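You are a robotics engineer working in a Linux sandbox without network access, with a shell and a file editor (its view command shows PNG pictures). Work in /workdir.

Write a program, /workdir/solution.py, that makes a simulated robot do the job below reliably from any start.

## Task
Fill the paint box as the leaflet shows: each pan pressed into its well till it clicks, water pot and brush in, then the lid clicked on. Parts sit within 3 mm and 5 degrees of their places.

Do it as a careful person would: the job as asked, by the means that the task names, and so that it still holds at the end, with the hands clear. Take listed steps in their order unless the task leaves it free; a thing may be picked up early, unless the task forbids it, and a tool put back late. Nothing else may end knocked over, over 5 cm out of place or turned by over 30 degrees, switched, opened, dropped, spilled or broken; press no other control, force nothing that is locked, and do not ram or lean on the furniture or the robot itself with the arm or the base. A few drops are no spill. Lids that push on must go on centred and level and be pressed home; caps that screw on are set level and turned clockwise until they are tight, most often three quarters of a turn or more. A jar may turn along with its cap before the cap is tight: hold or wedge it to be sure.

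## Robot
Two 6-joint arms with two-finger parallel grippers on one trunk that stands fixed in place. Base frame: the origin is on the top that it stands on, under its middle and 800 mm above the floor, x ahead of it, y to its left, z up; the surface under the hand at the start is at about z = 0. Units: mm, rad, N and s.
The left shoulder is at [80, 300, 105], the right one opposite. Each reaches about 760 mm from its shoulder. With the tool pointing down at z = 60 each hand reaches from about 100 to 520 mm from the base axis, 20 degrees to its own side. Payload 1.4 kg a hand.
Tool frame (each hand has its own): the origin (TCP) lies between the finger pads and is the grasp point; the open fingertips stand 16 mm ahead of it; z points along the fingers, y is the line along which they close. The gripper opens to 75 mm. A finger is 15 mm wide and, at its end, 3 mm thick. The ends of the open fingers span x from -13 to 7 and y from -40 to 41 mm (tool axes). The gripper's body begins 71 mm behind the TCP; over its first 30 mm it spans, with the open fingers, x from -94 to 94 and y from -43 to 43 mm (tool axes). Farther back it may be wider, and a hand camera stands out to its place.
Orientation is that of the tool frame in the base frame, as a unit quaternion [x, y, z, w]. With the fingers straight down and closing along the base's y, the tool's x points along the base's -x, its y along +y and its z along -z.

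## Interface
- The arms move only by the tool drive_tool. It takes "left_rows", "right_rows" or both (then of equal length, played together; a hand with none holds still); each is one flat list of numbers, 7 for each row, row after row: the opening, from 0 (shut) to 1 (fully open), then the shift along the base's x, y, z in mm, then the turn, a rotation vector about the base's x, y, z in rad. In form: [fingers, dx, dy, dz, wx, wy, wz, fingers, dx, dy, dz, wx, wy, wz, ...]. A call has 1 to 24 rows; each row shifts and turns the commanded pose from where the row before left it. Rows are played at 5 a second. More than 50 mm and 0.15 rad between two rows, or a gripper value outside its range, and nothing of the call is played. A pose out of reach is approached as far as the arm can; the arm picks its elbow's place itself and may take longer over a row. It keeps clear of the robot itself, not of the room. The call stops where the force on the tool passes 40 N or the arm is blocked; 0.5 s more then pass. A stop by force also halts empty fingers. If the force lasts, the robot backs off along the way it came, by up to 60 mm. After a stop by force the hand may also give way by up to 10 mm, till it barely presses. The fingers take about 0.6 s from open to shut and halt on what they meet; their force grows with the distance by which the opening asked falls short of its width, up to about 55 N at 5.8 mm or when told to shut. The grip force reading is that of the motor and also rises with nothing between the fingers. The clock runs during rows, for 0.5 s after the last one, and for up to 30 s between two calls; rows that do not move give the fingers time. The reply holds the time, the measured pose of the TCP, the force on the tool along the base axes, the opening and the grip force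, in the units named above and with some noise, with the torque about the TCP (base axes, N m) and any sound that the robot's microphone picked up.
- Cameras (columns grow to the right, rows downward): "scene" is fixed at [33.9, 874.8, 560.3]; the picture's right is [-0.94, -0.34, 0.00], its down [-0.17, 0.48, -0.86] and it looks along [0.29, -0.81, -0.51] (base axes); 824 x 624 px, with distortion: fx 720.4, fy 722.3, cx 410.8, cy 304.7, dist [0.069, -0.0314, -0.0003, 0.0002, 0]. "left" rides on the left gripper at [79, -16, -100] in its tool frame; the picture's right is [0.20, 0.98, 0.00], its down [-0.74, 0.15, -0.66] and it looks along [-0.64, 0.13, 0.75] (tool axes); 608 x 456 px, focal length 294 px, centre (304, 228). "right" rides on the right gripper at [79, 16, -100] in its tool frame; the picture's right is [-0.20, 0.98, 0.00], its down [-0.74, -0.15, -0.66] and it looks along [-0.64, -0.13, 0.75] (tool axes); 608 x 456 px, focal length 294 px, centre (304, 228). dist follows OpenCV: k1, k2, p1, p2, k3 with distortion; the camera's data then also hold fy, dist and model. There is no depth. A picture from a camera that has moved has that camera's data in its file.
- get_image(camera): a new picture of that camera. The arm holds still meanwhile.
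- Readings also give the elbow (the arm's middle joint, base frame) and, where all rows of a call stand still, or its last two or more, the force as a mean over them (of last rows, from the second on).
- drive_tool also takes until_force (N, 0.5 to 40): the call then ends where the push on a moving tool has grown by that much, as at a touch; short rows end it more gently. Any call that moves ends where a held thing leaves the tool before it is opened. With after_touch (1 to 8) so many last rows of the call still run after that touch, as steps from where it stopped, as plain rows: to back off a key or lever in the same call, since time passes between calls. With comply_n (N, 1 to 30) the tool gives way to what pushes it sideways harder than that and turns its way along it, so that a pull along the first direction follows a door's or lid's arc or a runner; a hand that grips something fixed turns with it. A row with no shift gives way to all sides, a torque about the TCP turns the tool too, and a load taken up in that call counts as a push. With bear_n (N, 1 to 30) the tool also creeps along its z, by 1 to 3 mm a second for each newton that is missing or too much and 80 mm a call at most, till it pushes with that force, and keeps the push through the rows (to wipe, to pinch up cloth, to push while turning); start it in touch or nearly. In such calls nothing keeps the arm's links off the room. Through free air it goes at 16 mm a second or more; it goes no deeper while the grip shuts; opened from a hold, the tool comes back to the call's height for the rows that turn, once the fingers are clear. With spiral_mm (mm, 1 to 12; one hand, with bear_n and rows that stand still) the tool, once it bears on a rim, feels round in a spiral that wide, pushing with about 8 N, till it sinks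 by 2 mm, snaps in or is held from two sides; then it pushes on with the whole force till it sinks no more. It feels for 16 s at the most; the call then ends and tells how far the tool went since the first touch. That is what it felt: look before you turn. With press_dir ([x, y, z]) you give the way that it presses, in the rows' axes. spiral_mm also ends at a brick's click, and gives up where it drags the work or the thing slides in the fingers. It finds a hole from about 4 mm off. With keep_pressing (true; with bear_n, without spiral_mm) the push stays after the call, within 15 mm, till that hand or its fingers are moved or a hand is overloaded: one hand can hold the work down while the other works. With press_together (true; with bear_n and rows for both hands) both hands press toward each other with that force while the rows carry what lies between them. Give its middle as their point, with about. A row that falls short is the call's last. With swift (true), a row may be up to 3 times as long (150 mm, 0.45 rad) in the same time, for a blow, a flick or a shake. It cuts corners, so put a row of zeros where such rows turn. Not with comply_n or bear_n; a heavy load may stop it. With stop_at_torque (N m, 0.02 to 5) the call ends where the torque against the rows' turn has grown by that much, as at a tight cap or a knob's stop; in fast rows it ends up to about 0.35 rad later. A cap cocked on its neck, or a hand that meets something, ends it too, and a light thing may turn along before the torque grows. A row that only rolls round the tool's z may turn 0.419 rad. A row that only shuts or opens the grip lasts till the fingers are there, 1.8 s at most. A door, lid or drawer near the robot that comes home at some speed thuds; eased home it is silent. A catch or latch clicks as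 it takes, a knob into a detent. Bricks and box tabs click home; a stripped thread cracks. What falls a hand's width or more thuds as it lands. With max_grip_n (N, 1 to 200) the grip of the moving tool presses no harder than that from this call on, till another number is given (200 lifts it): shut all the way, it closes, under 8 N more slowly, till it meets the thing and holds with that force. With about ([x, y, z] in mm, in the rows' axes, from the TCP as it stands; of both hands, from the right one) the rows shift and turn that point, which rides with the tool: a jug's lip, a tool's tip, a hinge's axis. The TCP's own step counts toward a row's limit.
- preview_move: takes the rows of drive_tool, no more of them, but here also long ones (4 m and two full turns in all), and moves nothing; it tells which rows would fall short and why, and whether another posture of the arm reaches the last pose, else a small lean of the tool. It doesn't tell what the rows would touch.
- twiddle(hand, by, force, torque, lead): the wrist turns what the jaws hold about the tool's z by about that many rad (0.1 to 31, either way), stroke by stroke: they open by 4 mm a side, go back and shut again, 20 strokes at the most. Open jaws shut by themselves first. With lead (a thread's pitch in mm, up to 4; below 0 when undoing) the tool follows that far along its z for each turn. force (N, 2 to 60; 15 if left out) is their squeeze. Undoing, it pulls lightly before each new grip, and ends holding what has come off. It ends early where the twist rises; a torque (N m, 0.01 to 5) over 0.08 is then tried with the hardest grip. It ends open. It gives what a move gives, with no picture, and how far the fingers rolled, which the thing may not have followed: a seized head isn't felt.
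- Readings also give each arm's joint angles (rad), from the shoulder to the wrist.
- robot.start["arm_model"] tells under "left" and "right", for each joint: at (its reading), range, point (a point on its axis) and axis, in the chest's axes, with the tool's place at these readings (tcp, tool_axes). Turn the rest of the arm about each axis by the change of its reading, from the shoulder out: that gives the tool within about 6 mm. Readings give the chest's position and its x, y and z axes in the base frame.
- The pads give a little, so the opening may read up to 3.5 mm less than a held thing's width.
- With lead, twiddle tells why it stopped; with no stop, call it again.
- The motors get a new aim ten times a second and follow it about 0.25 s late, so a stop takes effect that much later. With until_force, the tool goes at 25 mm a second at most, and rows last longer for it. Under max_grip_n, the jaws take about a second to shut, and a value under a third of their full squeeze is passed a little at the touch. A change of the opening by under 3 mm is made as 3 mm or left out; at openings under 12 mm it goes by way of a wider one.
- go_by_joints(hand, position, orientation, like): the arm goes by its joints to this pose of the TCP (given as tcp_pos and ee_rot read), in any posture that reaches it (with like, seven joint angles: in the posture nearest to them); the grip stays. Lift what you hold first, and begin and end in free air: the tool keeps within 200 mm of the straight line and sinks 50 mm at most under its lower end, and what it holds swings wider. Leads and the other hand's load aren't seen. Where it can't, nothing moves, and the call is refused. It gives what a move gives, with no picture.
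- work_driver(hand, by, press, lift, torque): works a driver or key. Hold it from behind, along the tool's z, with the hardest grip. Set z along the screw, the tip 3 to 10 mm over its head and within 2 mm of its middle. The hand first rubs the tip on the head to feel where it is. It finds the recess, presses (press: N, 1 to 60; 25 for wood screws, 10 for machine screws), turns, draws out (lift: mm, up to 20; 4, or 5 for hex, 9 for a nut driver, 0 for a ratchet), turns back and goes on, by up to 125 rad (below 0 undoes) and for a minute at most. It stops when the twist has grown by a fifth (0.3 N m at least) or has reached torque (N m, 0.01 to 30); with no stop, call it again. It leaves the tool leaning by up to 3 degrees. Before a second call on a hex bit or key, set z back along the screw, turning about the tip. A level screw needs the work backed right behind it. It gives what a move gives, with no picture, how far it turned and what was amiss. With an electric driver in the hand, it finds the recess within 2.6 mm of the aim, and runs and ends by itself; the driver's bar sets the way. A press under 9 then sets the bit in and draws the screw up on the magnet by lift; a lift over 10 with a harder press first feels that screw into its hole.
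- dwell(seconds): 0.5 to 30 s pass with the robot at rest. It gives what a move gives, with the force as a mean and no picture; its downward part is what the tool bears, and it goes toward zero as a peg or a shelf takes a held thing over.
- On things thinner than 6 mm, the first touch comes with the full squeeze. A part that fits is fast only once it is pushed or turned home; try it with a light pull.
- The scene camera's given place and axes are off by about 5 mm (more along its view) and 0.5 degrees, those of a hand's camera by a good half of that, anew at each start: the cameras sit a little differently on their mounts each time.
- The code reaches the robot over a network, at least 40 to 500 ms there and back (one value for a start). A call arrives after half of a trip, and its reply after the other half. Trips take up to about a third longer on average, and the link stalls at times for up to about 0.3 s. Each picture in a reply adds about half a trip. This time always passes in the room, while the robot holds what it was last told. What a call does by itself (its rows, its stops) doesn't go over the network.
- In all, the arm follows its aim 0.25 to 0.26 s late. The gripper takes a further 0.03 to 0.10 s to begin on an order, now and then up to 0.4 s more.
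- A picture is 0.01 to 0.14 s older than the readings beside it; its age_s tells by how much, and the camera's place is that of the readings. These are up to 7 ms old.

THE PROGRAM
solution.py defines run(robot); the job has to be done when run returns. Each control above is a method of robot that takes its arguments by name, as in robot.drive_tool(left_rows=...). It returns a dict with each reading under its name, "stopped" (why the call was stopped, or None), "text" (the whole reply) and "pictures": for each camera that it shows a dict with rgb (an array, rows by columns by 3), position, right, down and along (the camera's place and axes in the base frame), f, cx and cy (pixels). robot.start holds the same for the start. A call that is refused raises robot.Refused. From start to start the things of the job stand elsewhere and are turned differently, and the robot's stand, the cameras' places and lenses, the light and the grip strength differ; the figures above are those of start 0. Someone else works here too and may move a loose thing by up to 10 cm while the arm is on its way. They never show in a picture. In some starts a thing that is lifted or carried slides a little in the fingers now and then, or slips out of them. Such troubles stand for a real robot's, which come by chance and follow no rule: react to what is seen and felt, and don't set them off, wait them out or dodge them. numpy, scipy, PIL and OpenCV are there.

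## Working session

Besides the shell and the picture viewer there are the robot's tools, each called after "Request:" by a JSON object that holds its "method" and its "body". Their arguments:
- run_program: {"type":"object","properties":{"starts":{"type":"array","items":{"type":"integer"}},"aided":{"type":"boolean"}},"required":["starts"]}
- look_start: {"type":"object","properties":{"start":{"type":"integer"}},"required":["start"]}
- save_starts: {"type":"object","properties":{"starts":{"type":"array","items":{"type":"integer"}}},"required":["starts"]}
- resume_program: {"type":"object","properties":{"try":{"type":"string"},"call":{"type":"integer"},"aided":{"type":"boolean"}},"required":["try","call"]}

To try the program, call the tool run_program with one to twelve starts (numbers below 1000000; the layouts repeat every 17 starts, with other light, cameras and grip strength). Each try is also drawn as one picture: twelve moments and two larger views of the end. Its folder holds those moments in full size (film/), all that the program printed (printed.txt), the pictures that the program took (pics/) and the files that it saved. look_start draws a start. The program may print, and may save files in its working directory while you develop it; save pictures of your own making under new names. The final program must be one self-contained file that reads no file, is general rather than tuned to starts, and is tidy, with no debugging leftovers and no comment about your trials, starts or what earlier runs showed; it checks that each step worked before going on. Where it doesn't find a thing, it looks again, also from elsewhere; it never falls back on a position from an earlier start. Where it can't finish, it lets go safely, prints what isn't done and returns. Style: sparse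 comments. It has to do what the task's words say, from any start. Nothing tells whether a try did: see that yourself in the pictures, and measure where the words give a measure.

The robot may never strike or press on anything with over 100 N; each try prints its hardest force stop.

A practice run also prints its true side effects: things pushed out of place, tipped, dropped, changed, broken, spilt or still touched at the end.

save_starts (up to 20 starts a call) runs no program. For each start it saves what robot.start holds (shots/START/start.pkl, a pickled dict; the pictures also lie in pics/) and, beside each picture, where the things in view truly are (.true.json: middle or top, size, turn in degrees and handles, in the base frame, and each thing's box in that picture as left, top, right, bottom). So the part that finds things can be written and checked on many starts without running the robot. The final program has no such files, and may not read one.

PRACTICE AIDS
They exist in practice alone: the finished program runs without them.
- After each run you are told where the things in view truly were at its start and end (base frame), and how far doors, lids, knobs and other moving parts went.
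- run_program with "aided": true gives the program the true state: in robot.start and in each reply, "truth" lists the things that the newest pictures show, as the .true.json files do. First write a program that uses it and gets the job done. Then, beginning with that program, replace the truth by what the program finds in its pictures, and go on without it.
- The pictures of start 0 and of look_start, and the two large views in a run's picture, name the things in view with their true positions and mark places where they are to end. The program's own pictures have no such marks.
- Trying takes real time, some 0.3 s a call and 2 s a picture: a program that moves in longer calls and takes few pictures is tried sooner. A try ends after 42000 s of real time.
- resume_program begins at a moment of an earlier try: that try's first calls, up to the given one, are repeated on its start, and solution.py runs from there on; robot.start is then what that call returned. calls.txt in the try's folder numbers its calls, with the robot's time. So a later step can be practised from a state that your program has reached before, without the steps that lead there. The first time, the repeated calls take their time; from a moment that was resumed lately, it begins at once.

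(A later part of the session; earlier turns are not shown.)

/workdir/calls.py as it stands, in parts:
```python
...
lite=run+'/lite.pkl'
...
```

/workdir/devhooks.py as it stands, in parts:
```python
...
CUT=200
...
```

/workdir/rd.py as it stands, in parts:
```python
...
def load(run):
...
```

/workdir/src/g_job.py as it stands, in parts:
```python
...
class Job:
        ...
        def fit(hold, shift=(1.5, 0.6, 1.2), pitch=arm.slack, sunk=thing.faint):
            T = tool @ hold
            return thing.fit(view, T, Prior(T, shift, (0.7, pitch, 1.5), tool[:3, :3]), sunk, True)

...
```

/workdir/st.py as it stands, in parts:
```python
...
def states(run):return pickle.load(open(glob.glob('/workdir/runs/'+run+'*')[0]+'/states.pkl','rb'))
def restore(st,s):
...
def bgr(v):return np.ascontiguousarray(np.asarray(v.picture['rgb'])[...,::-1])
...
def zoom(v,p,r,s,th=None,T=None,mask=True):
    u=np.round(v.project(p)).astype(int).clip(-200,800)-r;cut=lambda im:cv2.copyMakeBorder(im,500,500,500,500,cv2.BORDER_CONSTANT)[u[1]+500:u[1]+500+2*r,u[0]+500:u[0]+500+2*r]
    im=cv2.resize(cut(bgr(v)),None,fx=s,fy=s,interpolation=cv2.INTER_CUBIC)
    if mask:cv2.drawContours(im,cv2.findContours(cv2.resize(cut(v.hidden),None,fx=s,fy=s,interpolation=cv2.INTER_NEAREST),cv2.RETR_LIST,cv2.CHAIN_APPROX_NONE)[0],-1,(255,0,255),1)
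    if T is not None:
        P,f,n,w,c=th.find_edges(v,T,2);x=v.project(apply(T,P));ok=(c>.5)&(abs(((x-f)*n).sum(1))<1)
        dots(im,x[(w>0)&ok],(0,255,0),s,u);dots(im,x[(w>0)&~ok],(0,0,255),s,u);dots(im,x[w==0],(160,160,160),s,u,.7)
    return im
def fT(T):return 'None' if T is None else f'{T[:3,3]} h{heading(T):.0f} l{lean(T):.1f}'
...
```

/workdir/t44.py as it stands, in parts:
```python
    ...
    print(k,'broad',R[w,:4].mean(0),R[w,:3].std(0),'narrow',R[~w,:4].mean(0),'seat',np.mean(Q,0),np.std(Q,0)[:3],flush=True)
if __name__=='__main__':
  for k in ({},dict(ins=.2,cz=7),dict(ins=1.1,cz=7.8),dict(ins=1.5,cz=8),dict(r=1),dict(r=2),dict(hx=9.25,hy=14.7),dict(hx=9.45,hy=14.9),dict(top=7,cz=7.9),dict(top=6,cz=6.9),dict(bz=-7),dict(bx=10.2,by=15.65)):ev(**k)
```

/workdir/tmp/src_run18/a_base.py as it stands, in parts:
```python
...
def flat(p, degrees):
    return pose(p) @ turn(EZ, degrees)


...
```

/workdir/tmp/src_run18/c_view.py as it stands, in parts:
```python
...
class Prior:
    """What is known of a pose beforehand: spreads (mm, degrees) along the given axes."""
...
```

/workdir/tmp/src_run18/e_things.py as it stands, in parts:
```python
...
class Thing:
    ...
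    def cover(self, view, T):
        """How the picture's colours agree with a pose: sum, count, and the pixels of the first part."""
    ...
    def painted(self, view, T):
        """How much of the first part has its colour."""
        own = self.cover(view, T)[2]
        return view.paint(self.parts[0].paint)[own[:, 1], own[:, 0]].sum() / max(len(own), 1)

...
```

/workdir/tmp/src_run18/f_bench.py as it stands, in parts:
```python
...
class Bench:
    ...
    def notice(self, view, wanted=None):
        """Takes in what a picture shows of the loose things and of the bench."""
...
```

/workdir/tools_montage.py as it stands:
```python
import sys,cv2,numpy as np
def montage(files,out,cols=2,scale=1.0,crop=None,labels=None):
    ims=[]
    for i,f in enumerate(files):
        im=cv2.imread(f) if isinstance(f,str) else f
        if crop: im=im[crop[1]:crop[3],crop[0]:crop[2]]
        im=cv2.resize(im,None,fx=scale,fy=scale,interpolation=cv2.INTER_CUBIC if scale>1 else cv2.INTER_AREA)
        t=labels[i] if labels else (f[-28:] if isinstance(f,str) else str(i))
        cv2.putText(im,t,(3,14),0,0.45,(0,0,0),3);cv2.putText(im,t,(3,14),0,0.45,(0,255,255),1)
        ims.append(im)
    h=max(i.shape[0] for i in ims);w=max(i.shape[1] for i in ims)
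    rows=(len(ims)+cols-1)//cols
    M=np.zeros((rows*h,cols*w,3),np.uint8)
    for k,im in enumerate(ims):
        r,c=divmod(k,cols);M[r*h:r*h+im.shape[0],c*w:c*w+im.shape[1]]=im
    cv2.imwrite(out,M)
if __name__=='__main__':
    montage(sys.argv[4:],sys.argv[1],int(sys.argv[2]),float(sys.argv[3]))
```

Request:
{"method": "run_program", "body": {"starts": [64,65,51,63,66,67], "aided": true}}

```text
start 64: the program ran to its end; ended at 891 s after 431 calls; force stops 0; side effects: none; picture: runs/019_start64/film.png
truly, at the start (base frame, mm): little water pot middle [236.0, 138.0, 23.0], turned 89.0 degrees; short mop brush middle [360.0, 0.0, 23.0], turned 54.0 degrees; yellow paint pan middle [283.0, 312.0, 13.0], turned -165.0 degrees; orange paint pan middle [165.0, 293.0, 17.0], turned -54.0 degrees; red paint pan middle [342.0, 216.0, 17.0], turned -11.0 degrees; pink paint pan middle [293.0, 194.0, 17.0], turned -44.0 degrees; purple paint pan middle [181.0, 209.0, 17.0], turned 135.0 degrees; blue paint pan middle [295.0, 137.0, 17.0], turned -6.0 degrees; green paint pan middle [440.0, 276.0, 11.0], turned 156.0 degrees; brown paint pan middle [351.0, 279.0, 17.0], turned 82.0 degrees; paint box lid middle [263.0, -281.0, 37.0], turned 65.0 degrees; paint dish middle [510.0, -295.0, 11.0], turned 90.0 degrees; paint dish middle [500.0, -200.0, 11.0], turned 90.0 degrees; paint dish middle [500.0, -390.0, 11.0], turned 90.0 degrees; paint box leaflet middle [555.0, 190.0, 133.0], turned -90.0 degrees; gesso tub middle [610.0, -360.0, 30.0], turned -90.0 degrees
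truly, at the end (base frame, mm): little water pot middle [249.0, -74.0, 36.0], turned -90.0 degrees; short mop brush middle [188.0, 1.0, 28.0], turned -4.0 degrees; yellow paint pan middle [268.0, 81.0, 30.0], turned -89.0 degrees; orange paint pan middle [268.0, 43.0, 30.0], turned -89.0 degrees; red paint pan middle [268.0, 5.0, 30.0], turned -90.0 degrees; pink paint pan middle [268.0, -33.0, 30.0], turned -90.0 degrees; purple paint pan middle [219.0, 81.0, 30.0], turned 90.0 degrees; blue paint pan middle [219.0, 43.0, 30.0], turned -90.0 degrees; green paint pan middle [219.0, 5.0, 30.0], turned 91.0 degrees; brown paint pan middle [219.0, -33.0, 30.0], turned -89.0 degrees; paint box lid middle [235.0, 1.0, 50.0], turned 90.0 degrees; blunt pencil middle [314.0, -540.0, 3.0], turned 95.0 degrees; blunt pencil middle [342.0, -550.0, 3.0], turned 91.0 degrees; blunt pencil middle [370.0, -560.0, 3.0], turned 87.0 degrees; rinsing jar middle [220.0, -620.0, 50.0], turned 90.0 degrees; sharpener button middle [498.0, -540.0, 119.0], slid to -0.0 (shut 0.0, open 4.0)
truly, parts that move: hair dryer switch turns from -12 (shut) to 12 (open) degrees: -12 at the start, -12 to -12 on the way, -12 at the end; sharpener button slides from 0 (shut) to 4 (open) mm: -0 at the start, -0 to -0 on the way, -0 at the end
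purple pan: the left hand was stopped: out of reach
The paint box is filled and shut.

start 65: the program ran to its end; ended at 996 s after 456 calls; force stops 0; side effects: none; picture: runs/019_start65/film.png
truly, at the start (base frame, mm): little water pot middle [291.0, 171.0, 23.0], turned -134.0 degrees; short mop brush middle [410.0, -50.0, 23.0], turned 62.0 degrees; yellow paint pan middle [324.0, 233.0, 17.0], turned 30.0 degrees; orange paint pan middle [194.0, 167.0, 12.0], turned -3.0 degrees; red paint pan middle [450.0, 259.0, 14.0], turned 147.0 degrees; pink paint pan middle [489.0, 157.0, 8.0], turned 180.0 degrees; purple paint pan middle [198.0, 220.0, 14.0], turned -95.0 degrees; blue paint pan middle [409.0, 195.0, 17.0], turned -80.0 degrees; green paint pan middle [345.0, 159.0, 17.0], turned -90.0 degrees; brown paint pan middle [386.0, 245.0, 17.0], turned 29.0 degrees; paint box lid middle [382.0, -325.0, 37.0], turned 92.0 degrees; paint dish middle [550.0, -250.0, 11.0], turned 90.0 degrees; paint dish middle [560.0, -345.0, 11.0], turned 90.0 degrees; paint dish middle [550.0, -440.0, 11.0], turned 90.0 degrees; dish of linseed oil middle [540.0, -130.0, 11.0], turned 90.0 degrees; hair dryer switch middle [518.0, 512.0, 51.0], turned to -12.0 degrees (shut -12.0, open 12.0)
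truly, at the end (base frame, mm): little water pot middle [299.0, -125.0, 36.0], turned -60.0 degrees; short mop brush middle [237.0, -49.0, 28.0], turned -4.0 degrees; yellow paint pan middle [317.0, 31.0, 30.0], turned -90.0 degrees; orange paint pan middle [317.0, -7.0, 30.0], turned -90.0 degrees; red paint pan middle [317.0, -45.0, 30.0], turned 90.0 degrees; pink paint pan middle [317.0, -83.0, 30.0], turned 91.0 degrees; purple paint pan middle [268.0, 31.0, 30.0], turned -89.0 degrees; brown paint pan middle [268.0, -83.0, 30.0], turned -90.0 degrees; paint box lid middle [284.0, -49.0, 50.0], turned -90.0 degrees; blunt pencil middle [364.0, -590.0, 3.0], turned 95.0 degrees; blunt pencil middle [392.0, -600.0, 3.0], turned 91.0 degrees; rinsing jar middle [270.0, -670.0, 50.0], turned 90.0 degrees; blunt pencil middle [420.0, -610.0, 3.0], turned 87.0 degrees; hair dryer switch middle [518.0, 512.0, 51.0], turned to -12.0 degrees (shut -12.0, open 12.0); paint dish middle [550.0, -440.0, 11.0], turned 90.0 degrees; paint dish middle [560.0, -345.0, 11.0], turned 90.0 degrees
truly, parts that move: hair dryer switch turns from -12 (shut) to 12 (open) degrees: -12 at the start, -12 to -12 on the way, -12 at the end; sharpener button slides from 0 (shut) to 4 (open) mm: -0 at the start, -0 to -0 on the way, -0 at the end; staple gun lever turns from 0 (shut) to 22 (open) degrees: -0 at the start, -0 to -0 on the way, -0 at the end
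pink pan: it is not where it was
pink pan: it is not where it was
pink pan: it is not where it was
The paint box is filled and shut.

start 51: the program ran to its end; ended at 934 s after 464 calls; force stops 0; side effects: none; picture: runs/019_start51/film.png
truly, at the start (base frame, mm): little water pot middle [197.0, 218.0, 20.0], turned 26.0 degrees; short mop brush middle [410.0, 50.0, 23.0], turned 59.0 degrees; yellow paint pan middle [345.0, 315.0, 17.0], turned -90.0 degrees; orange paint pan middle [193.0, 331.0, 12.0], turned -170.0 degrees; red paint pan middle [355.0, 240.0, 17.0], turned -50.0 degrees; pink paint pan middle [421.0, 363.0, 13.0], turned 10.0 degrees; purple paint pan middle [246.0, 293.0, 17.0], turned -54.0 degrees; blue paint pan middle [420.0, 315.0, 17.0], turned -90.0 degrees; green paint pan middle [474.0, 266.0, 14.0], turned -123.0 degrees; brown paint pan middle [477.0, 329.0, 12.0], turned -179.0 degrees; paint box lid middle [348.0, -177.0, 37.0], turned -5.0 degrees; paint dish middle [550.0, -340.0, 11.0], turned 90.0 degrees; paint dish middle [560.0, -245.0, 11.0], turned 90.0 degrees; paint box leaflet middle [633.0, 256.0, 133.0], turned -90.0 degrees; blunt pencil middle [364.0, -490.0, 3.0], turned 95.0 degrees; paint dish middle [550.0, -150.0, 11.0], turned 90.0 degrees
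truly, at the end (base frame, mm): little water pot middle [298.0, -25.0, 36.0], turned -96.0 degrees; short mop brush middle [237.0, 51.0, 28.0], turned -4.0 degrees; yellow paint pan middle [317.0, 130.0, 30.0], turned 90.0 degrees; orange paint pan middle [317.0, 92.0, 30.0], turned 90.0 degrees; red paint pan middle [317.0, 54.0, 30.0], turned -90.0 degrees; pink paint pan middle [317.0, 16.0, 30.0], turned 91.0 degrees; purple paint pan middle [268.0, 130.0, 30.0], turned -89.0 degrees; blue paint pan middle [268.0, 92.0, 30.0], turned 90.0 degrees; green paint pan middle [268.0, 54.0, 30.0], turned 90.0 degrees; brown paint pan middle [268.0, 16.0, 30.0], turned 91.0 degrees; paint box lid middle [284.0, 50.0, 50.0], turned -90.0 degrees; rinsing jar middle [270.0, -570.0, 50.0], turned 90.0 degrees; blunt pencil middle [364.0, -490.0, 3.0], turned 95.0 degrees; blunt pencil middle [392.0, -500.0, 3.0], turned 91.0 degrees; blunt pencil middle [420.0, -510.0, 3.0], turned 87.0 degrees; sharpener button middle [548.0, -490.0, 119.0], slid to -0.0 (shut 0.0, open 4.0)
truly, parts that move: hair dryer switch turns from -12 (shut) to 12 (open) degrees: -12 at the start, -12 to -12 on the way, -12 at the end; sharpener button slides from 0 (shut) to 4 (open) mm: -0 at the start, -0 to -0 on the way, -0 at the end
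green pan: the fingers do not hold it as they should
The paint box is filled and shut.

start 63: the program ran to its end; ended at 889 s after 435 calls; force stops 0; side effects: none; picture: runs/019_start63/film.png
truly, at the start (base frame, mm): little water pot middle [233.0, 93.0, 23.0], turned -149.0 degrees; short mop brush middle [410.0, -50.0, 23.0], turned 62.0 degrees; yellow paint pan middle [362.0, 231.0, 17.0], turned -73.0 degrees; orange paint pan middle [197.0, 249.0, 14.0], turned 79.0 degrees; red paint pan middle [490.0, 231.0, 11.0], turned 168.0 degrees; pink paint pan middle [345.0, 103.0, 17.0], turned -90.0 degrees; purple paint pan middle [261.0, 222.0, 17.0], turned 141.0 degrees; blue paint pan middle [363.0, 154.0, 17.0], turned 100.0 degrees; green paint pan middle [431.0, 145.0, 17.0], turned -110.0 degrees; brown paint pan middle [420.0, 103.0, 17.0], turned -90.0 degrees; paint box lid middle [374.0, -329.0, 37.0], turned -73.0 degrees; paint dish middle [550.0, -250.0, 11.0], turned 90.0 degrees; paint dish middle [560.0, -345.0, 11.0], turned 90.0 degrees; paint dish middle [550.0, -440.0, 11.0], turned 90.0 degrees; dish of linseed oil middle [540.0, -130.0, 11.0], turned 90.0 degrees; paint box leaflet middle [605.0, 140.0, 133.0], turned -90.0 degrees
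truly, at the end (base frame, mm): little water pot middle [300.0, -125.0, 36.0], turned -122.0 degrees; short mop brush middle [239.0, -49.0, 28.0], turned -4.0 degrees; yellow paint pan middle [318.0, 31.0, 30.0], turned 90.0 degrees; orange paint pan middle [318.0, -7.0, 30.0], turned 90.0 degrees; red paint pan middle [318.0, -45.0, 30.0], turned 91.0 degrees; pink paint pan middle [319.0, -83.0, 30.0], turned -90.0 degrees; purple paint pan middle [269.0, 31.0, 30.0], turned 90.0 degrees; blue paint pan middle [269.0, -7.0, 30.0], turned 90.0 degrees; green paint pan middle [269.0, -45.0, 30.0], turned 90.0 degrees; brown paint pan middle [270.0, -83.0, 30.0], turned -89.0 degrees; paint box lid middle [285.0, -49.0, 50.0], turned 91.0 degrees; blunt pencil middle [364.0, -590.0, 3.0], turned 95.0 degrees; blunt pencil middle [392.0, -600.0, 3.0], turned 91.0 degrees; hair dryer switch middle [518.0, 512.0, 51.0], turned to -12.0 degrees (shut -12.0, open 12.0); rinsing jar middle [270.0, -670.0, 50.0], turned 90.0 degrees; blunt pencil middle [420.0, -610.0, 3.0], turned 87.0 degrees
truly, parts that move: hair dryer switch turns from -12 (shut) to 12 (open) degrees: -12 at the start, -12 to -12 on the way, -12 at the end; sharpener button slides from 0 (shut) to 4 (open) mm: -0 at the start, -0 to -0 on the way, -0 at the end; staple gun lever turns from 0 (shut) to 22 (open) degrees: -0 at the start, -0 to -0 on the way, -0 at the end
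The paint box is filled and shut.

start 66: the program ran to its end; ended at 991 s after 459 calls; force stops 0; side effects: none; picture: runs/019_start66/film.png
truly, at the start (base frame, mm): little water pot middle [291.0, 188.0, 23.0], turned 74.0 degrees; short mop brush middle [410.0, -50.0, 23.0], turned 63.0 degrees; yellow paint pan middle [365.0, 311.0, 8.0], turned 22.0 degrees; orange paint pan middle [191.0, 125.0, 8.0], turned 180.0 degrees; red paint pan middle [371.0, 236.0, 17.0], turned -179.0 degrees; pink paint pan middle [407.0, 174.0, 17.0], turned 180.0 degrees; purple paint pan middle [295.0, 245.0, 17.0], turned -107.0 degrees; blue paint pan middle [472.0, 146.0, 14.0], turned 87.0 degrees; green paint pan middle [475.0, 266.0, 11.0], turned 40.0 degrees; brown paint pan middle [420.0, 103.0, 17.0], turned -90.0 degrees; paint box lid middle [371.0, -327.0, 37.0], turned -31.0 degrees; paint dish middle [550.0, -250.0, 11.0], turned 90.0 degrees; paint dish middle [560.0, -345.0, 11.0], turned 90.0 degrees; paint dish middle [550.0, -440.0, 11.0], turned 90.0 degrees; dish of linseed oil middle [540.0, -130.0, 11.0], turned 90.0 degrees; paint box leaflet middle [617.0, 149.0, 133.0], turned -88.0 degrees
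truly, at the end (base frame, mm): little water pot middle [301.0, -125.0, 36.0], turned 102.0 degrees; short mop brush middle [240.0, -48.0, 29.0], turned -180.0 degrees; yellow paint pan middle [319.0, 31.0, 30.0], turned -89.0 degrees; orange paint pan middle [319.0, -7.0, 30.0], turned 90.0 degrees; red paint pan middle [319.0, -45.0, 30.0], turned 91.0 degrees; pink paint pan middle [319.0, -83.0, 30.0], turned 90.0 degrees; purple paint pan middle [270.0, 31.0, 30.0], turned 91.0 degrees; blue paint pan middle [270.0, -7.0, 30.0], turned -90.0 degrees; paint box lid middle [286.0, -49.0, 50.0], turned 90.0 degrees; blunt pencil middle [364.0, -590.0, 3.0], turned 95.0 degrees; blunt pencil middle [392.0, -600.0, 3.0], turned 91.0 degrees; rinsing jar middle [270.0, -670.0, 50.0], turned 90.0 degrees; hair dryer switch middle [518.0, 512.0, 51.0], turned to -12.0 degrees (shut -12.0, open 12.0); blunt pencil middle [420.0, -610.0, 3.0], turned 87.0 degrees; paint dish middle [550.0, -440.0, 11.0], turned 90.0 degrees; hair dryer middle [533.0, 468.0, 36.0], turned -90.0 degrees
truly, parts that move: hair dryer switch turns from -12 (shut) to 12 (open) degrees: -12 at the start, -12 to -12 on the way, -12 at the end; sharpener button slides from 0 (shut) to 4 (open) mm: -0 at the start, -0 to -0 on the way, -0 at the end; staple gun lever turns from 0 (shut) to 22 (open) degrees: -0 at the start, -0 to -0 on the way, -0 at the end
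The paint box is filled and shut.

start 67: the program ran to its end; ended at 1000 s after 423 calls; force stops 0; side effects: none; picture: runs/019_start67/film.png
truly, at the start (base frame, mm): little water pot middle [460.0, -149.0, 23.0], turned -122.0 degrees; short mop brush middle [410.0, -50.0, 23.0], turned 55.0 degrees; yellow paint pan middle [474.0, 320.0, 8.0], turned 95.0 degrees; orange paint pan middle [233.0, 241.0, 17.0], turned -50.0 degrees; red paint pan middle [324.0, 177.0, 17.0], turned 47.0 degrees; pink paint pan middle [370.0, 304.0, 8.0], turned 149.0 degrees; purple paint pan middle [218.0, 183.0, 17.0], turned -102.0 degrees; blue paint pan middle [373.0, 245.0, 17.0], turned -83.0 degrees; green paint pan middle [360.0, 116.0, 17.0], turned -104.0 degrees; brown paint pan middle [432.0, 266.0, 13.0], turned 148.0 degrees; paint box lid middle [303.0, -349.0, 37.0], turned 67.0 degrees; paint dish middle [550.0, -250.0, 11.0], turned 90.0 degrees; paint dish middle [560.0, -345.0, 11.0], turned 90.0 degrees; paint dish middle [550.0, -440.0, 11.0], turned 90.0 degrees; dish of linseed oil middle [540.0, -130.0, 11.0], turned 90.0 degrees; paint box leaflet middle [605.0, 140.0, 133.0], turned -90.0 degrees
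truly, at the end (base frame, mm): little water pot middle [299.0, -125.0, 36.0], turned 84.0 degrees; short mop brush middle [239.0, -49.0, 29.0], turned 0.0 degrees; yellow paint pan middle [318.0, 31.0, 30.0], turned 90.0 degrees; red paint pan middle [319.0, -45.0, 30.0], turned 91.0 degrees; pink paint pan middle [319.0, -83.0, 30.0], turned 91.0 degrees; green paint pan middle [270.0, -46.0, 30.0], turned 90.0 degrees; brown paint pan middle [270.0, -84.0, 30.0], turned -90.0 degrees; paint box lid middle [286.0, -50.0, 50.0], turned 90.0 degrees; blunt pencil middle [364.0, -590.0, 3.0], turned 95.0 degrees; blunt pencil middle [392.0, -600.0, 3.0], turned 91.0 degrees; hair dryer switch middle [518.0, 512.0, 51.0], turned to -12.0 degrees (shut -12.0, open 12.0); rinsing jar middle [270.0, -670.0, 50.0], turned 90.0 degrees; blunt pencil middle [420.0, -610.0, 3.0], turned 87.0 degrees; hair dryer middle [533.0, 468.0, 36.0], turned -90.0 degrees; paint dish middle [550.0, -440.0, 11.0], turned 90.0 degrees; sharpener button middle [548.0, -590.0, 119.0], slid to -0.0 (shut 0.0, open 4.0)
truly, parts that move: hair dryer switch turns from -12 (shut) to 12 (open) degrees: -12 at the start, -12 to -12 on the way, -12 at the end; sharpener button slides from 0 (shut) to 4 (open) mm: -0 at the start, -0 to -0 on the way, -0 at the end; staple gun lever turns from 0 (shut) to 22 (open) degrees: -0 at the start, -0 to -0 on the way, -0 at the end
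The paint box is filled and shut.
```

```bash
cd /workdir && cat > tr2.sh <<'E'
#!/bin/bash
# tr2.sh RUN_START : only the unusual
for r in "$@"; do echo "== $r"; grep -e "!!" -e "entered False" -e "> recover" -e "> set_aside" -e "pop" -e "thud" -e "FINISH.*False clicked" -e "refound" -e "survey" -e "misfit None" -e "end cpu" -e CUT -e Error /workdir/runs/$r/trace.txt | tail -n +3 | cut -c1-150; done
E
./tr2.sh 019_start{64,65,51,63,66,67}; echo; grep -B8 -A3 "out of reach" runs/019_start64/trace.txt | cut -c1-170 | head -24; echo; sed -n '/FINISH red pan True/,/FINISH pink pan True/p' runs/019_start65/trace.txt | grep -v "box \[" | cut -c1-220 | head -40
```

```text
== 019_start64
[181 386s]  > recover
[344 710s]    * ['heard: pop'] None [[-0.7, 1.6, 0.4], [0.1, 0.5, 0.3]]
[431 891s] end cpu 80 pics 92
== 019_start65
[158 345s]  > recover
[166 362s]  > recover
[174 379s]  > recover
[456 996s] end cpu 101 pics 103
== 019_start51
[284 580s]   !! pick the fingers do not hold it as they should
[284 580s]  > recover
[347 695s] FINISH brown pan False clicked False cpu 62
[464 934s] end cpu 78 pics 98
== 019_start63
[293 606s]   entered False [1] [-1.1 -0.4  3.3 -0.3  0.2  0.2] true [270.0, -45.0, 32.0] h90.0 l0
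[435 889s] end cpu 89 pics 93
== 019_start66
[252 538s] survey left
[267 574s] survey right
[459 991s] end cpu 101 pics 105
== 019_start67
[65 178s]    * ['heard: pop'] None [[-2.3, 1.1, -1.2], [2.4, -1.3, 0.4]]
[423 1000s] end cpu 75 pics 89


[152 330s] FINISH red pan True clicked True cpu 45
[154 335s]   notice [('[504.4 151.    5.3] h-1 l0', 0.52, 51), ('[504.9 150.6   4.6] h-1 l1', 0.53, 51)]
[156 340s]   notice [('[503.5 153.5   5.2] h-0 l0', 0.6, 60)]
[156 340s] FOUND pink pan [503.5 153.5   5.2] h-0 l0 0.6 true [489.0, 157.0, 8.0] h180.0 l0
[156 340s] plan left g 14 w 32 pitch 12 picklean 12 seat 1.1s
[158 345s]   notice [('[504.8 151.2   4.4] h-1 l0', 0.34, 42), ('[504.8 151.1   4.5] h-2 l1', 0.34, 42)]
[158 345s]  > recover
[162 352s]   notice [('[504.3 150.7   5.7] h-1 l0', 0.5, 48), ('[504.3 150.8   5.6] h-1 l1', 0.5, 48), ('[504.4 150.7   5.4] h-1 l1', 0.5, 49)]
[164 356s]   notice [('[503.4 153.6   5.2] h-0 l0', 0.62, 63)]
[164 356s] FOUND pink pan [503.4 153.6   5.2] h-0 l0 0.62 true [489.0, 157.0, 8.0] h180.0 l0
[164 356s] plan left g 14 w 32 pitch 12 picklean 12 seat 1.2s
[166 362s]   notice [('[504.9 151.5   4.3] h-1 l0', 0.32, 40), ('[504.9 151.5   4.4] h-2 l1', 0.32, 40)]
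[166 362s]  > recover
[170 369s]   notice [('[503.7 151.2   6.3] h-1 l0', 0.52, 51), ('[503.6 151.2   6.4] h-1 l1', 0.51, 51), ('[503.7 151.2   6.3] h-1 l1', 0.52, 51)]
[172 373s]   notice [('[503.6 153.4   4.9] h180 l0', 0.63, 63)]
[172 373s] FOUND pink pan [503.6 153.4   4.9] h180 l0 0.63 true [489.0, 157.0, 8.0] h180.0 l0
[172 373s] plan left g 74 w 32 pitch 12 picklean 12 put [244.4 104.2  16.8] h90 l0 1.2s
[174 379s]   notice [('[504.7 151.2   4.3] h-1 l0', 0.34, 42), ('[504.8 151.2   4.2] h179 l0', 0.34, 42)]
[174 379s]  > recover
[178 386s]   notice [('[503.8 151.5   6.1] h-1 l0', 0.51, 51), ('[504.2 151.4   5.6] h-0 l1', 0.52, 51), ('[504.1 151.4   5.7] h180 l1', 0.52, 51)]
[180 391s]   notice [('[503.3 153.7   5.2] h-1 l0', 0.62, 63)]
[180 391s] FOUND pink pan [503.3 153.7   5.2] h-1 l0 0.62 true [489.0, 157.0, 8.0] h180.0 l0
[180 391s] plan left g 45 w 22 pitch 0 picklean 0 put [244.4 104.2  16.8] h180 l0 1.2s
[182 396s]   notice [('[502.  157.5  -0.4] h177 l18', 0.68, 61)]
[188 407s]  picked gap 21.3 hold-nominal [-0.2  0.   0.2  0.   0.   0. ]
[188 407s]  > put_down
[191 418s]   hold [ 2.2  0.4 -0.1  0.3 -0.1 -0. ] 0.82 [244.  106.6  34.2] h180 l0 true [229.0, 111.0, 35.0] h1.0 l1
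[192 420s]   at [-86.1 192.5 -13.4   0.1   0.1 -89.6] true [229.0, 108.0, 17.0] h1.0 l1
[195 425s]  let go true [229.0, 108.0, 17.0] h1.0 l0
[197 429s]   notice [('[244.3 105.6  16. ] h1 l0', 0.87, 76)]
[197 429s] FOUND pink pan [244.3 105.6  16. ] h1 l0 0.87 true [229.0, 108.0, 17.0] h1.0 l0
[197 429s] plan right g 15 w 32 pitch 0 picklean 0 seat 0.1s
[200 440s]   notice [('[242.4 106.5  19.1] h0 l0', 0.76, 70)]
[204 448s]  picked gap 32.3 hold-nominal [0.3 0.  0.2 0.  0.  0. ]
[204 448s]  > insert
[206 453s]   hold [ 0.2 -0.4 -0.7 -0.1  0.1  0.3] 0.85 [332.3 -89.8  62.7] h89 l14 true [319.0, -85.0, 62.0] h90.0 l13
[209 457s]   hold [-0.2  0.   0.3  0.1 -0.2  0. ] 0.88 [331.9 -90.9  44.4] h89 l14 true [319.0, -87.0, 44.0] h90.0 l13
[214 470s]   entered True [0] [-0.6  1.2  0.8 -0.2  0.   0.1] true [317.0, -84.0, 31.0] h91.0 l1
[217 474s]    * ['heard: snap'] None [[1.0, 0.2, -1.7], [1.6, 3.0, 18.3]]
[218 476s]   press True 1 true [317.0, -84.0, 30.0] h91.0 l0
```

```bash
cd /workdir && sed -n '/FINISH blue pan True/,/FINISH green pan True/p' runs/019_start51/trace.txt | grep -v "box \[" | cut -c1-200 | head -30; for s in 64 65 51 63 66 67; do grep -A8 "> review" runs/019_start$s/trace.txt | grep -e review -e misfit -e "box " | cut -c1-120| head -5; done
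```

```text
[274 560s] FINISH blue pan True clicked True cpu 54
[277 566s]   notice [('[470.4 276.5   8.9] h58 l21', 0.93, 72), ('[615.6  81.   18.8] h-143 l76', 0.44, 21)]
[277 566s] FOUND green pan [470.4 276.5   8.9] h58 l21 0.93 true [474.0, 266.0, 14.0] h-123.0 l21
[277 566s] plan left g 103 w 22 pitch 24 picklean 13 put [270.2 222.3  16.8] h0 l0 0.6s
[279 571s]   notice [('[471.6 276.4   9.7] h58 l21', 0.92, 65)]
[284 580s]   !! pick the fingers do not hold it as they should
[284 580s]  > recover
[288 585s]   notice [('[482.3 257.    3.4] h50 l0', 0.95, 74), ('[612.2  80.3  18.5] h-153 l75', 0.46, 21)]
[288 585s] FOUND green pan [482.3 257.    3.4] h50 l0 0.95 true [485.0, 248.0, 8.0] h-131.0 l0
[288 585s] plan left g 15 w 32 pitch 0 picklean 0 seat 0.0s
[290 590s]   notice [('[481.2 258.3   4.5] h51 l0', 0.93, 78)]
[296 600s]  picked gap 31.9 hold-nominal [-1.3  0.   1.5  0.   0.   0. ]
[296 600s]  > insert
[299 607s]   hold [ 0.1  0.4  0.8 -0.   0.2  0.2] 0.85 [272.7  57.3  61. ] h-88 l14 true [272.0, 55.0, 60.0] h91.0 l13
[301 609s]   hold [ 0.1 -0.1 -0.2  0.   0.   0. ] 0.84 [272.7  57.7  48.2] h-88 l14 true [272.0, 55.0, 46.0] h91.0 l13
[304 620s]   entered True [2] [-0.5 -1.   1.8 -0.2 -0.  -0.1] true [268.0, 54.0, 31.0] h90.0 l1
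[307 624s]    * ['heard: snap'] None [[0.8, -3.3, 17.4], [1.0, -1.0, 0.6]]
[308 625s]   press True 1 true [268.0, 54.0, 30.0] h90.0 l1
[308 625s]   at [-0.8 -0.4  0.5 -0.4 -0.2 -0.1] true [268.0, 54.0, 30.0] h90.0 l1
[311 630s]  let go true [268.0, 54.0, 30.0] h90.0 l0
[313 632s]   misfit [ 1.5  0.7  2.4  1.2 -0.7 -1. ] true [268.0, 54.0, 30.0] h90.0 l0
[313 632s] FINISH green pan True clicked True cpu 59
[400 830s]  > review
[402 835s]    box [-0.3 -1.9 -0.2 -0.2  0.1 -0.3] (164, 0.88)
[426 927s]  > review
[428 932s]    box [ 0.1 -1.9 -0.3 -0.1  0.  -0.1] (175, 0.91)
[431 863s]  > review
[433 866s]    box [ 0.1  1.6 -0.7  0.1  0.1  0.1] (195, 0.9)
[402 819s]  > review
[404 824s]    box [ 0.5 -1.3  0.1  0.  -0.  -0.1] (180, 0.93)
[429 926s]  > review
[431 930s]    box [ 0.7 -1.6  0.2 -0.1 -0.1 -0.2] (188, 0.94)
[391 928s]  > review
[393 933s]    box [ 0.9 -1.6  0.5 -0.  -0.1 -0.1] (183, 0.92)
```

```bash
cd /workdir && cat calls.py | head -30; cat grab.py; echo; sed -n '/FINISH green pan True/,/FINISH brown pan True/p' runs/019_start51/trace.txt | grep -v "box \[" | cut -c1-170 | head -34; echo;  sed -n '/FINISH pink pan True/,/> recover/p' runs/019_start64/trace.txt | cut -c1-170; echo; grep -B14 -A6 "252 538s\] survey left" runs/019_start66/trace.txt | cut -c1-200 | tail -12;  grep -A12 "\] box " runs/019_start66/trace.txt | cut -c1-130 | tail -12
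```

```text
"""calls.py RUN side thing a b"""
import sys,glob,pickle,numpy as np,os
run=glob.glob('/workdir/runs/'+sys.argv[1]+'*')[0];side=sys.argv[2];name=sys.argv[3]
lite=run+'/lite.pkl'
if not os.path.exists(lite):
    f=open(run+'/log.pkl','rb');L=[]
    while True:
        try:e=pickle.load(f)
        except EOFError:break
        e[2].pop('pictures',None);L.append(e)
    pickle.dump(L,open(lite,'wb'))
L=pickle.load(open(lite,'rb'))
np.set_printoptions(precision=1,suppress=True,linewidth=200)
for a,b in zip(sys.argv[4::2],sys.argv[5::2]):
  for n in range(int(a),int(b)+1):
    c,k,r=L[n]
    t=[t for t in r.get('truth') or [] if t['name'].startswith(name)];bx=[t for t in r.get('truth') or [] if t['name'].startswith('porc')]
    ts=f"{t[0]['centre']} h{t[0]['yaw']:.0f} l{t[0]['tilt']} z{t[0]['foot_top_z']}" if t else ''
    bs=f"box{bx[0]['centre'][:2]} {bx[0]['yaw']:.0f}" if bx else ''
    if c=='get_image':print(n,'pic');continue
    rows=np.reshape(k.get(side+'_rows',[0]*7),(-1,7))
    print(n,len(rows),rows[:,1:4].sum(0),r.get(side+'_tcp_pos'),'F',r.get(side+'_force'),r.get(side+'_finger_gap'),ts.replace('.0',''),bs.replace('.0',''),*[l for l in r['text'].split('\n') if 'heard' in l],(r.get('stopped') or '')[:60])
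  print()
"""grab.py RUN [lastcall]: replays a run with its own solution.py; saves the state at every picture to RUN/states.pkl"""
import sys,glob,pickle,os,copy,numpy as np
run=glob.glob('/workdir/runs/'+sys.argv[1]+'*')[0];last=int(sys.argv[2]) if len(sys.argv)>2 else 10**9
class Stop(BaseException):pass
class Replay:
    class Refused(Exception):pass
    def __init__(s):s.f=open(run+'/log.pkl','rb');s.start=pickle.load(s.f)[2];s.n=0
    def __getattr__(s,name):
        def call(**k):
            try:n,kk,r=pickle.load(s.f)
            except EOFError:raise Stop
            s.n+=1
            if n!=name:print('diverged at',s.n);raise Stop
            if s.n>last:raise Stop
            return r
        return call
os.chdir('/workdir/tmp');ns={};exec(compile(open(run+'/solution.py').read(),'sol','exec'),ns)
R=Replay();S={};B=[]
init=ns['Bench'].__init__
def i2(s,r):init(s,r);B.append(s)
ns['Bench'].__init__=i2
look=ns['Arm'].look
def l2(a):
    v=look(a);b=B[0];f=sys._getframe(1);who=[]
    while f:who.append(f.f_code.co_name);f=f.f_back
    S[R.n]=dict(side=a.side,picture=v.picture,q=v.q,gap=v.gap,bias=a.bias.copy(),mount=a.mount,white=a.white,load=a.load and a.load.name,hold=a.hold,
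      box=b.box if b.calibration else None,P=b.calibration.P.copy() if b.calibration else None,biases=[x.bias.copy() for x in b.arms],seated=[t.name for t in b.things if t.seated],
      where={t.name:b.where(t) for t in b.things} if b.calibration else {},truth=dict(ns['_R'][0].truth),who=[w for w in who if w in('view_load','find','pick','finish','survey','calibrate','insert','put_down')])
    return v
ns['Arm'].look=l2
try:ns['run'](R,False)
except Stop:pass
st=dict(R.start);pickle.dump((st,S),open(run+'/states.pkl','wb'));print(len(S),'states')

[313 632s] FINISH green pan True clicked True cpu 59
[316 640s]   notice [('[477.4 340.    2.3] h1 l0', 0.82, 64), ('[558.  579.3  11.7] h41 l34', 0.23, 16)]
[316 640s] FOUND brown pan [477.4 340.    2.3] h1 l0 0.82 true [482.0, 329.0, 8.0] h-180.0 l0
[316 640s] plan left g 15 w 32 pitch 0 picklean 0 seat 0.0s
[318 643s]   notice [('[477.9 337.8   2.9] h1 l0', 0.78, 70)]
[324 654s]  picked gap 32.2 hold-nominal [-0.4  0.  -0.4  0.   0.   0. ]
[324 654s]  > insert
[326 658s]   hold [ 0.9  0.4  0.  -0.1 -0.1  0.2] 0.9 [273.6  16.5  63.4] h-90 l14 true [271.0, 15.0, 63.0] h89.0 l13
[329 661s]   hold [-0.1  0.   0.  -0.  -0.1 -0. ] 0.91 [274.9  16.7  46.9] h-89 l14 true [272.0, 15.0, 46.0] h90.0 l14
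[334 674s]   entered True [0] [-1.4 -0.6  0.7 -0.3  0.5  0.3] true [268.0, 16.0, 31.0] h91.0 l0
[338 680s]   press False 2 true [268.0, 16.0, 31.0] h91.0 l0
[338 680s]   at [-1.  -0.8 -0.  -0.1  0.6  0.5] true [268.0, 16.0, 31.0] h91.0 l0
[341 684s]  let go true [269.0, 16.0, 31.0] h91.0 l0
[343 687s]   misfit [ 0.3 -0.1  2.1 -1.9  0.   1.2] true [269.0, 16.0, 31.0] h91.0 l0
[345 692s]   misfit [  0.    1.9   3.8 -11.5  -0.5   1. ] true [269.0, 16.0, 31.0] h91.0 l0
[347 695s]   misfit [-0.3  1.3  2.6 -5.4  9.8  2. ] true [269.0, 16.0, 31.0] h91.0 l0
[347 695s] FINISH brown pan False clicked False cpu 62
[349 698s]   notice [('[269.3  17.8  30.6] h92 l0', 0.71, 64)]
[349 698s] FOUND brown pan [269.3  17.8  30.6] h92 l0 0.71 true [269.0, 16.0, 31.0] h91.0 l0
[351 702s]   misfit [ 0.2 -0.   2.1 -0.7  0.5  1.1] true [269.0, 16.0, 31.0] h91.0 l0
[353 707s]   misfit [-0.1  0.7  2.8  1.4  0.3  0.2] true [269.0, 16.0, 31.0] h91.0 l0
[353 707s]  > push_home
[358 716s]    * ['heard: snap'] None [[-0.8, -0.7, 17.3], [-0.4, 0.2, 0.0]]
[359 717s]   press True 3 
[362 724s]   misfit [ 0.7  0.1  1.2 -1.2 -0.   0.8] true [268.0, 16.0, 30.0] h91.0 l0
[362 724s] FINISH brown pan True clicked True cpu 64

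[178 378s] FINISH pink pan True clicked True cpu 47
[180 383s]   notice [('[193.5 209.4  17. ] h134 l0', 0.9, 78)]
[180 383s] FOUND purple pan [193.5 209.4  17. ] h134 l0 0.9 true [181.0, 209.0, 17.0] h135.0 l0
[180 383s] plan left g 45 w 22 pitch 0 picklean 0 seat 0.1s
[181 386s]  > recover

[230 485s]   notice []
[232 490s]   notice []
[234 496s]   notice []
[237 506s]   notice [('[602.1  70.8  11.2] h-63 l85', 0.25, 20)]
[239 510s]   notice []
[252 538s] survey left
[267 574s] survey right
[271 588s]   notice [('[473.7 270.4   7.4] h-131 l91', 0.86, 64)]
[271 588s] FOUND green pan [473.7 270.4   7.4] h-131 l91 0.86 true [475.0, 266.0, 11.0] h40.0 l90
[271 588s] plan left g 7 w 32 pitch 96 picklean 5 put [301.9 108.4  19.8] h45 l90 5.9s
[273 600s]   notice [('[472.9 271.6   7. ] h50 l89', 0.85, 54)]
[279 610s]  picked gap 32.2 hold-nominal [-1.1  0.  -1.6  0.   0.   0. ]
[41 89s]   yellow pan [360.7 317.8  -4.3] h23 l0 [0.24, 0.3, 0.76] true [365.0, 311.0, 8.0] h22.0 l0
[41 89s]   orange pan [186.8 124.7   5.5] h1 l0 [0.42, 0.84] true [191.0, 125.0, 8.0] h180.0 l0
[41 89s]   red pan [367.2 240.4  12.7] h3 l0 [0.64] true [371.0, 236.0, 17.0] h-179.0 l0
[41 89s]   pink pan [403.4 180.5  14.9] h0 l0 [0.73] true [407.0, 174.0, 17.0] h180.0 l0
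[41 89s]   purple pan [293.  249.8  14.2] h75 l0 [0.75] true [295.0, 245.0, 17.0] h-107.0 l0
[41 89s]   blue pan [471.9 152.8   8.9] h89 l27 [0.28, 0.86] true [472.0, 146.0, 14.0] h87.0 l27
[41 89s]   green pan [471.  273.2   7.5] h-119 l90 [0.4, 0.71] true [475.0, 266.0, 11.0] h40.0 l90
[41 89s]   brown pan [419.9 109.8  14.8] h92 l0 [0.67, 0.33] true [420.0, 103.0, 17.0] h-90.0 l0
[41 89s]   water pot [286.8 193.3  18.8] h-3 l0 [0.73] true [291.0, 188.0, 23.0] h74.0 l0
[41 89s]   brush [414.7 -51.3  19.6] h1 l0 [0.82] true [410.0, -50.0, 23.0] h63.0 l90
[41 89s]   lid [ 373.1 -323.4   25.1] h60 l0 [0.29, 0.77] true [371.0, -327.0, 37.0] h-31.0 l0
[43 115s]   notice [('[359.8 314.6   4.3] h23 l0', 0.61, 60), ('[359.8 314.5   4.2] h23 l0', 0.62, 61)]
```

```bash
cd /workdir && python calls.py 019_start51 left green 279 284; python calls.py 019_start64 left purple 179 184; python - <<'E'
import pickle
L=pickle.load(open('/workdir/runs/019_start64/lite.pkl','rb'))
print(L[181][2]['text'][:900]); import numpy as np; np.set_printoptions(precision=2,suppress=True); print(np.reshape(L[181][1]['left_rows'],(-1,7)))
E
sed -n '/FINISH blue pan True/,/survey left/p' runs/019_start66/trace.txt | cut -c1-200 | head -5; for s in 65 66 51; do python grab.py 019_start$s; done
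```

```text
279 pic
280 3 [ 5.  -4.  -2.3] [478.4, 277.8, 46.2] F [7.3, 2.1, 0.7] 35.3 [474, 266, 14] h-123 l21 z[-1, 29]  
281 5 [ -6.6  -2.  -32.8] [472.7, 271.6, 31.7] F [0.7, -0.2, 3.4] 35.3 [473, 256, 17] h-180 l68 z[-1, 35]  
282 3 [ 6.7 -1.3  2.1] [475.2, 272.7, 29.0] F [-10.2, 0.4, -0.3] 35.3 [485, 262, 8] h-152 l0 z[0, 16]  
283 3 [-4.4 -3.2  4.2] [474.1, 271.4, 29.2] F [-8.7, 0.6, -1.8] 35.3 [485, 262, 8] h-152 l0 z[0, 16]  
284 6 [0. 0. 0.] [475.4, 271.2, 31.9] F [-6.5, 0.0, -0.2] 0.0 [485, 248, 8] h-131 l0 z[0, 16]  

179 17 [-97.9 245.1 -23.1] [177.1, 215.4, 72.6] F [1.4, -2.8, 2.2] 75.0 [181, 209, 17] h135 l0 z[9, 25] box[235, 0] -90 
180 pic
181 24 [  6.5   4.9 -17.8] [175.7, 217.1, 73.1] F [1.7, -2.0, 2.3] 36.0 [181, 209, 17] h135 l0 z[9, 25] box[235, 0] -90 
182 5 [ 0.7 -0.5 24.7] [172.2, 219.1, 92.4] F [0.5, 3.1, -3.2] 36.0 [181, 209, 17] h135 l0 z[9, 25] box[235, 0] -90 
183 1 [0 0 0] [172.6, 219.2, 92.3] F [0.2, -0.2, -0.4] 36.0 [181, 209, 17] h135 l0 z[9, 25] box[235, 0] -90 
184 9 [  8.3  -5.5 -25.4] [181.6, 212.1, 69.0] F [0.4, -1.0, 3.0] 75.0 [181, 209, 17] h135 l0 z[9, 25] box[235, 0] -90 

time: 385.8
left_tcp_pos: [175.7, 217.1, 73.1]
left_ee_rot: [0.353, 0.935, -0.018, -0.008]
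left_force: [1.7, -2.0, 2.3]
left_wrist_torque: [0.09, 0.0, 0.07]
left_finger_gap: 36.0
left_finger_force: 0.0
left_joint angles: [0.611, -0.309, 0.0, 2.293, 1.166, 1.532, -0.112]
left_elbow: [11.0, 334.8, 357.2]
left hand out of reach, approached as far as the arm can: row 5 (row 5: the arm would meet the robot's body; short by 3.0 mm and 0.07 rad)
right_tcp_pos: [272.8, -413.4, 149.4]
right_ee_rot: [0.182, 0.977, 0.04, 0.103]
right_force: [-1.2, 0.8, 0.2]
right_wrist_torque: [0.01, 0.02, 0.02]
right_finger_gap: 75.0
right_finger_force: 0.1
right_joint angles: [-0.56, -0.103, 0.0, 1.813, 1.265, 1.421, -0.178]
right_elbow: [53.9, -295.9, 368.1]
left joints allow a turn about the tool's z of: [2.094, -2.269]
chest position: [-0.1, 0.0, 105.1]
chest axes: [[1.0, 0.0, 0.0], [0.0, 1.0, 0.0], [0.0, 0.0,
[[ 0.47  0.01  0.01 -0.   -0.   -0.   -0.  ]
 [ 0.47  0.    0.    0.    0.    0.    0.  ]
 [ 0.47 -1.18  2.02 -0.31 -0.01 -0.01 -0.09]
 [ 0.47 -1.18  2.02 -0.31 -0.01 -0.01 -0.09]
 [ 0.47 -0.2   1.67 -0.78 -0.   -0.   -0.07]
 [ 0.47 -0.2   1.67 -0.78 -0.   -0.   -0.07]
 [ 0.47  0.11  1.37 -0.8  -0.   -0.   -0.07]
 [ 0.47  0.11  1.37 -0.8  -0.   -0.   -0.07]
 [ 0.47  0.36  1.03 -0.82 -0.   -0.   -0.07]
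 [ 0.47  0.36  1.03 -0.82 -0.   -0.   -0.07]
 [ 0.47  0.55  0.66 -0.84 -0.   -0.   -0.07]
 [ 0.47  0.55  0.66 -0.84 -0.   -0.   -0.07]
 [ 0.47  0.68  0.27 -0.85 -0.   -0.   -0.07]
 [ 0.47  0.68  0.27 -0.85 -0.   -0.   -0.07]
 [ 0.47  0.74 -0.13 -0.87 -0.   -0.   -0.07]
 [ 0.47  0.74 -0.13 -0.87 -0.   -0.   -0.07]
 [ 0.47  0.73 -0.54 -0.88 -0.   -0.   -0.07]
 [ 0.47  0.73 -0.54 -0.88 -0.   -0.   -0.07]
 [ 0.47  0.65 -0.93 -0.9  -0.   -0.   -0.07]
 [ 0.47  0.65 -0.93 -0.9  -0.   -0.   -0.07]
 [ 0.47  0.5  -1.31 -0.91 -0.   -0.   -0.07]
 [ 0.47  0.5  -1.31 -0.91 -0.   -0.   -0.07]
 [ 0.47  0.3  -1.65 -0.92 -0.   -0.   -0.07]
 [ 0.47  0.3  -1.65 -0.92 -0.   -0.   -0.07]]
[227 475s] FINISH blue pan True clicked True cpu 50
[230 485s]   notice []
[232 490s]   notice []
[234 496s]   notice []
[237 506s]   notice [('[602.1  70.8  11.2] h-63 l85', 0.25, 20)]
pink pan: it is not where it was
pink pan: it is not where it was
pink pan: it is not where it was
The paint box is filled and shut.
103 states
The paint box is filled and shut.
105 states
green pan: the fingers do not hold it as they should
The paint box is filled and shut.
98 states
```

```bash
cd /workdir && cat > t40.py <<'E'
"""errors of moves inside pick, from replays"""
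import sys,glob,pickle,os,numpy as np
np.set_printoptions(precision=1,suppress=True,linewidth=200)
class Stop(BaseException):pass
def replay(run,hook):
    class Replay:
        class Refused(Exception):pass
        def __init__(s):s.f=open(run+'/log.pkl','rb');s.start=pickle.load(s.f)[2];s.n=0
        def __getattr__(s,name):
            def call(**k):
                try:n,kk,r=pickle.load(s.f)
                except EOFError:raise Stop
                s.n+=1
                if n!=name:print('diverged at',s.n);raise Stop
                return r
            return call
    os.chdir('/workdir/tmp');ns={'print':lambda *a,**k:None};exec(compile(open(run+'/solution.py').read(),'sol','exec'),ns)
    R=Replay();hook(ns,R)
    try:ns['run'](R,False)
    except Stop:pass
if __name__=='__main__':
  rows=[]
  def hook(ns,R):
    mv=ns['Arm'].move
    def m2(a,goal,*x,**k):
        r=mv(a,goal,*x,**k);f=sys._getframe(1);who=f.f_code.co_name
        if who=='place':who=f.f_back.f_code.co_name+'+'
        if who.startswith('pick'):
            d=ns['offset'](goal,a.tool);rows.append((run[-8:],R.n,who,goal[:3,:3].T@d[:3],np.degrees(goal[:3,:3].T@d[3:])))
        return r
    ns['Arm'].move=m2
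  for r in sys.argv[1:]:
    run=glob.glob('/workdir/runs/'+r)[0];replay(run,hook)
  pickle.dump(rows,open('/workdir/tmp/t40_%s.pkl'%sys.argv[1],'wb'))
E
(python t40.py 019_start51 019_start64 019_start63 & python t40.py 019_start65 019_start66 019_start67; wait); python - <<'E'
import pickle,numpy as np,glob
np.set_printoptions(precision=1,suppress=True,linewidth=200)
rows=sum((pickle.load(open(f,'rb')) for f in glob.glob('/workdir/tmp/t40_*.pkl')),[])
a=np.array([r[3] for r in rows if r[2]=='pick']);print(len(a),a.mean(0),a.std(0),abs(a).max(0))
b=np.array([r[3] for p,r in zip(rows,rows[1:]) if p[2]=='pick']);print(len(b),b.mean(0),b.std(0),abs(b).max(0))
c=np.array([p[3] for p,r in zip(rows,rows[1:]) if r[2]=='pick']);print(len(c),c.mean(0),c.std(0),abs(c).max(0))
for r in rows:
    if r[0].endswith('51') and 278<r[1]<286:print(r)
E
```

```text
85 [0.2 0.3 0.7] [1.2 1.2 1.9] [5.2 4.5 6.9]
85 [ 0.2  0.3 -0.2] [1.2 1.1 2. ] [6.  3.7 8.6]
84 [0.3 0.2 0.2] [0.9 0.9 1.1] [4.7 3.3 4.2]
('_start51', 280, 'pick', array([-1. ,  3.8, -0.6]), array([-0. , -0.9,  0.2]))
('_start51', 281, 'pick+', array([ 2.2, -1.5, -1.1]), array([ 0.1,  0.3, -0.2]))
('_start51', 282, 'pick+', array([1. , 1.2, 1.3]), array([-0.2,  0.2, -0.1]))
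('_start51', 283, 'pick+', array([ 1.2, -0.5,  1.3]), array([ 0.2,  0.2, -0.2]))
```

```bash
cd /workdir && cat > t41.py <<'E'
from st import *
ims=[]
st,S=states('019_start65')
for n in (156,158,182):
    j,b,a,v=restore(st,S[n]);th=b.named['pink pan'];b.notice(v,th) if b.board is not None else None
    T=flat((503.5,153.5,5.2),0);s=th.fit(v,T,Prior(T,5,(.3,.3,5)));print(n,fT(s.T),s.mark,s.edges,th.painted(v,s.T),th.cover(v,s.T)[:2])
    own=th.cover(v,s.T)[2];print(np.percentile(v.hsv[own[:,1],own[:,0]],[20,50,80],axis=0)*[1,100,100])
    ims.append(zoom(v,s.T[:3,3],60,3,th,s.T))
st,S=states('019_start51');j,b,a,v=restore(st,S[279]);th=b.named['green pan'];T=S[279]['where']['green pan'];s=th.fit(v,T,Prior(T,5,5));print(fT(s.T),s.mark);ims.append(zoom(v,s.T[:3,3],90,2,th,s.T))
st,S=states('019_start66');ims2=[cv2.resize(bgr(restore(st,S[n])[3]),(480,360)) for n in (230,232,234)]
cv2.imwrite('tmp/a.png',np.vstack([np.hstack(ims),np.hstack(ims2)]))
print([S[n]['truth'].get('green paint pan',{}).get('centre') for n in (230,232,234)],fT(S[230]['where']['green pan']))
E
python t41.py
```

```text
156 [503.6 153.5   5.1] h-0 l0.0 0.5968677063016214 59.362073389658725 0.8024156 (1385.0960693359375, 2845)
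[[334.3  32.2  46.4]
 [335.2  33.2  64.8]
 [343.6  38.7  65.5]]
158 [504.9 151.2   4.4] h-1 l0.0 0.3409278320789742 42.0918912772215 0.6308202 (338.5023193359375, 3073)
[[342.1  41.9  30.4]
 [345.   46.1  45.6]
 [351.3  51.5  55. ]]
182 [502.6 154.    4.6] h-1 l0.1 0.6760083546757987 52.120193126603915 0.8822913 (2047.19873046875, 2902)
[[337.2  35.2  58.1]
 [338.6  37.5  61.9]
 [343.3  38.6  64.7]]
[471.6 276.4   9.7] h58 l20.9 0.9140262102313936
[[475.0, 266.0, 11.0], [475.0, 266.0, 11.0], [475.0, 266.0, 11.0]] [ 546.6 -347.5   10.7] h4 l38.2
```

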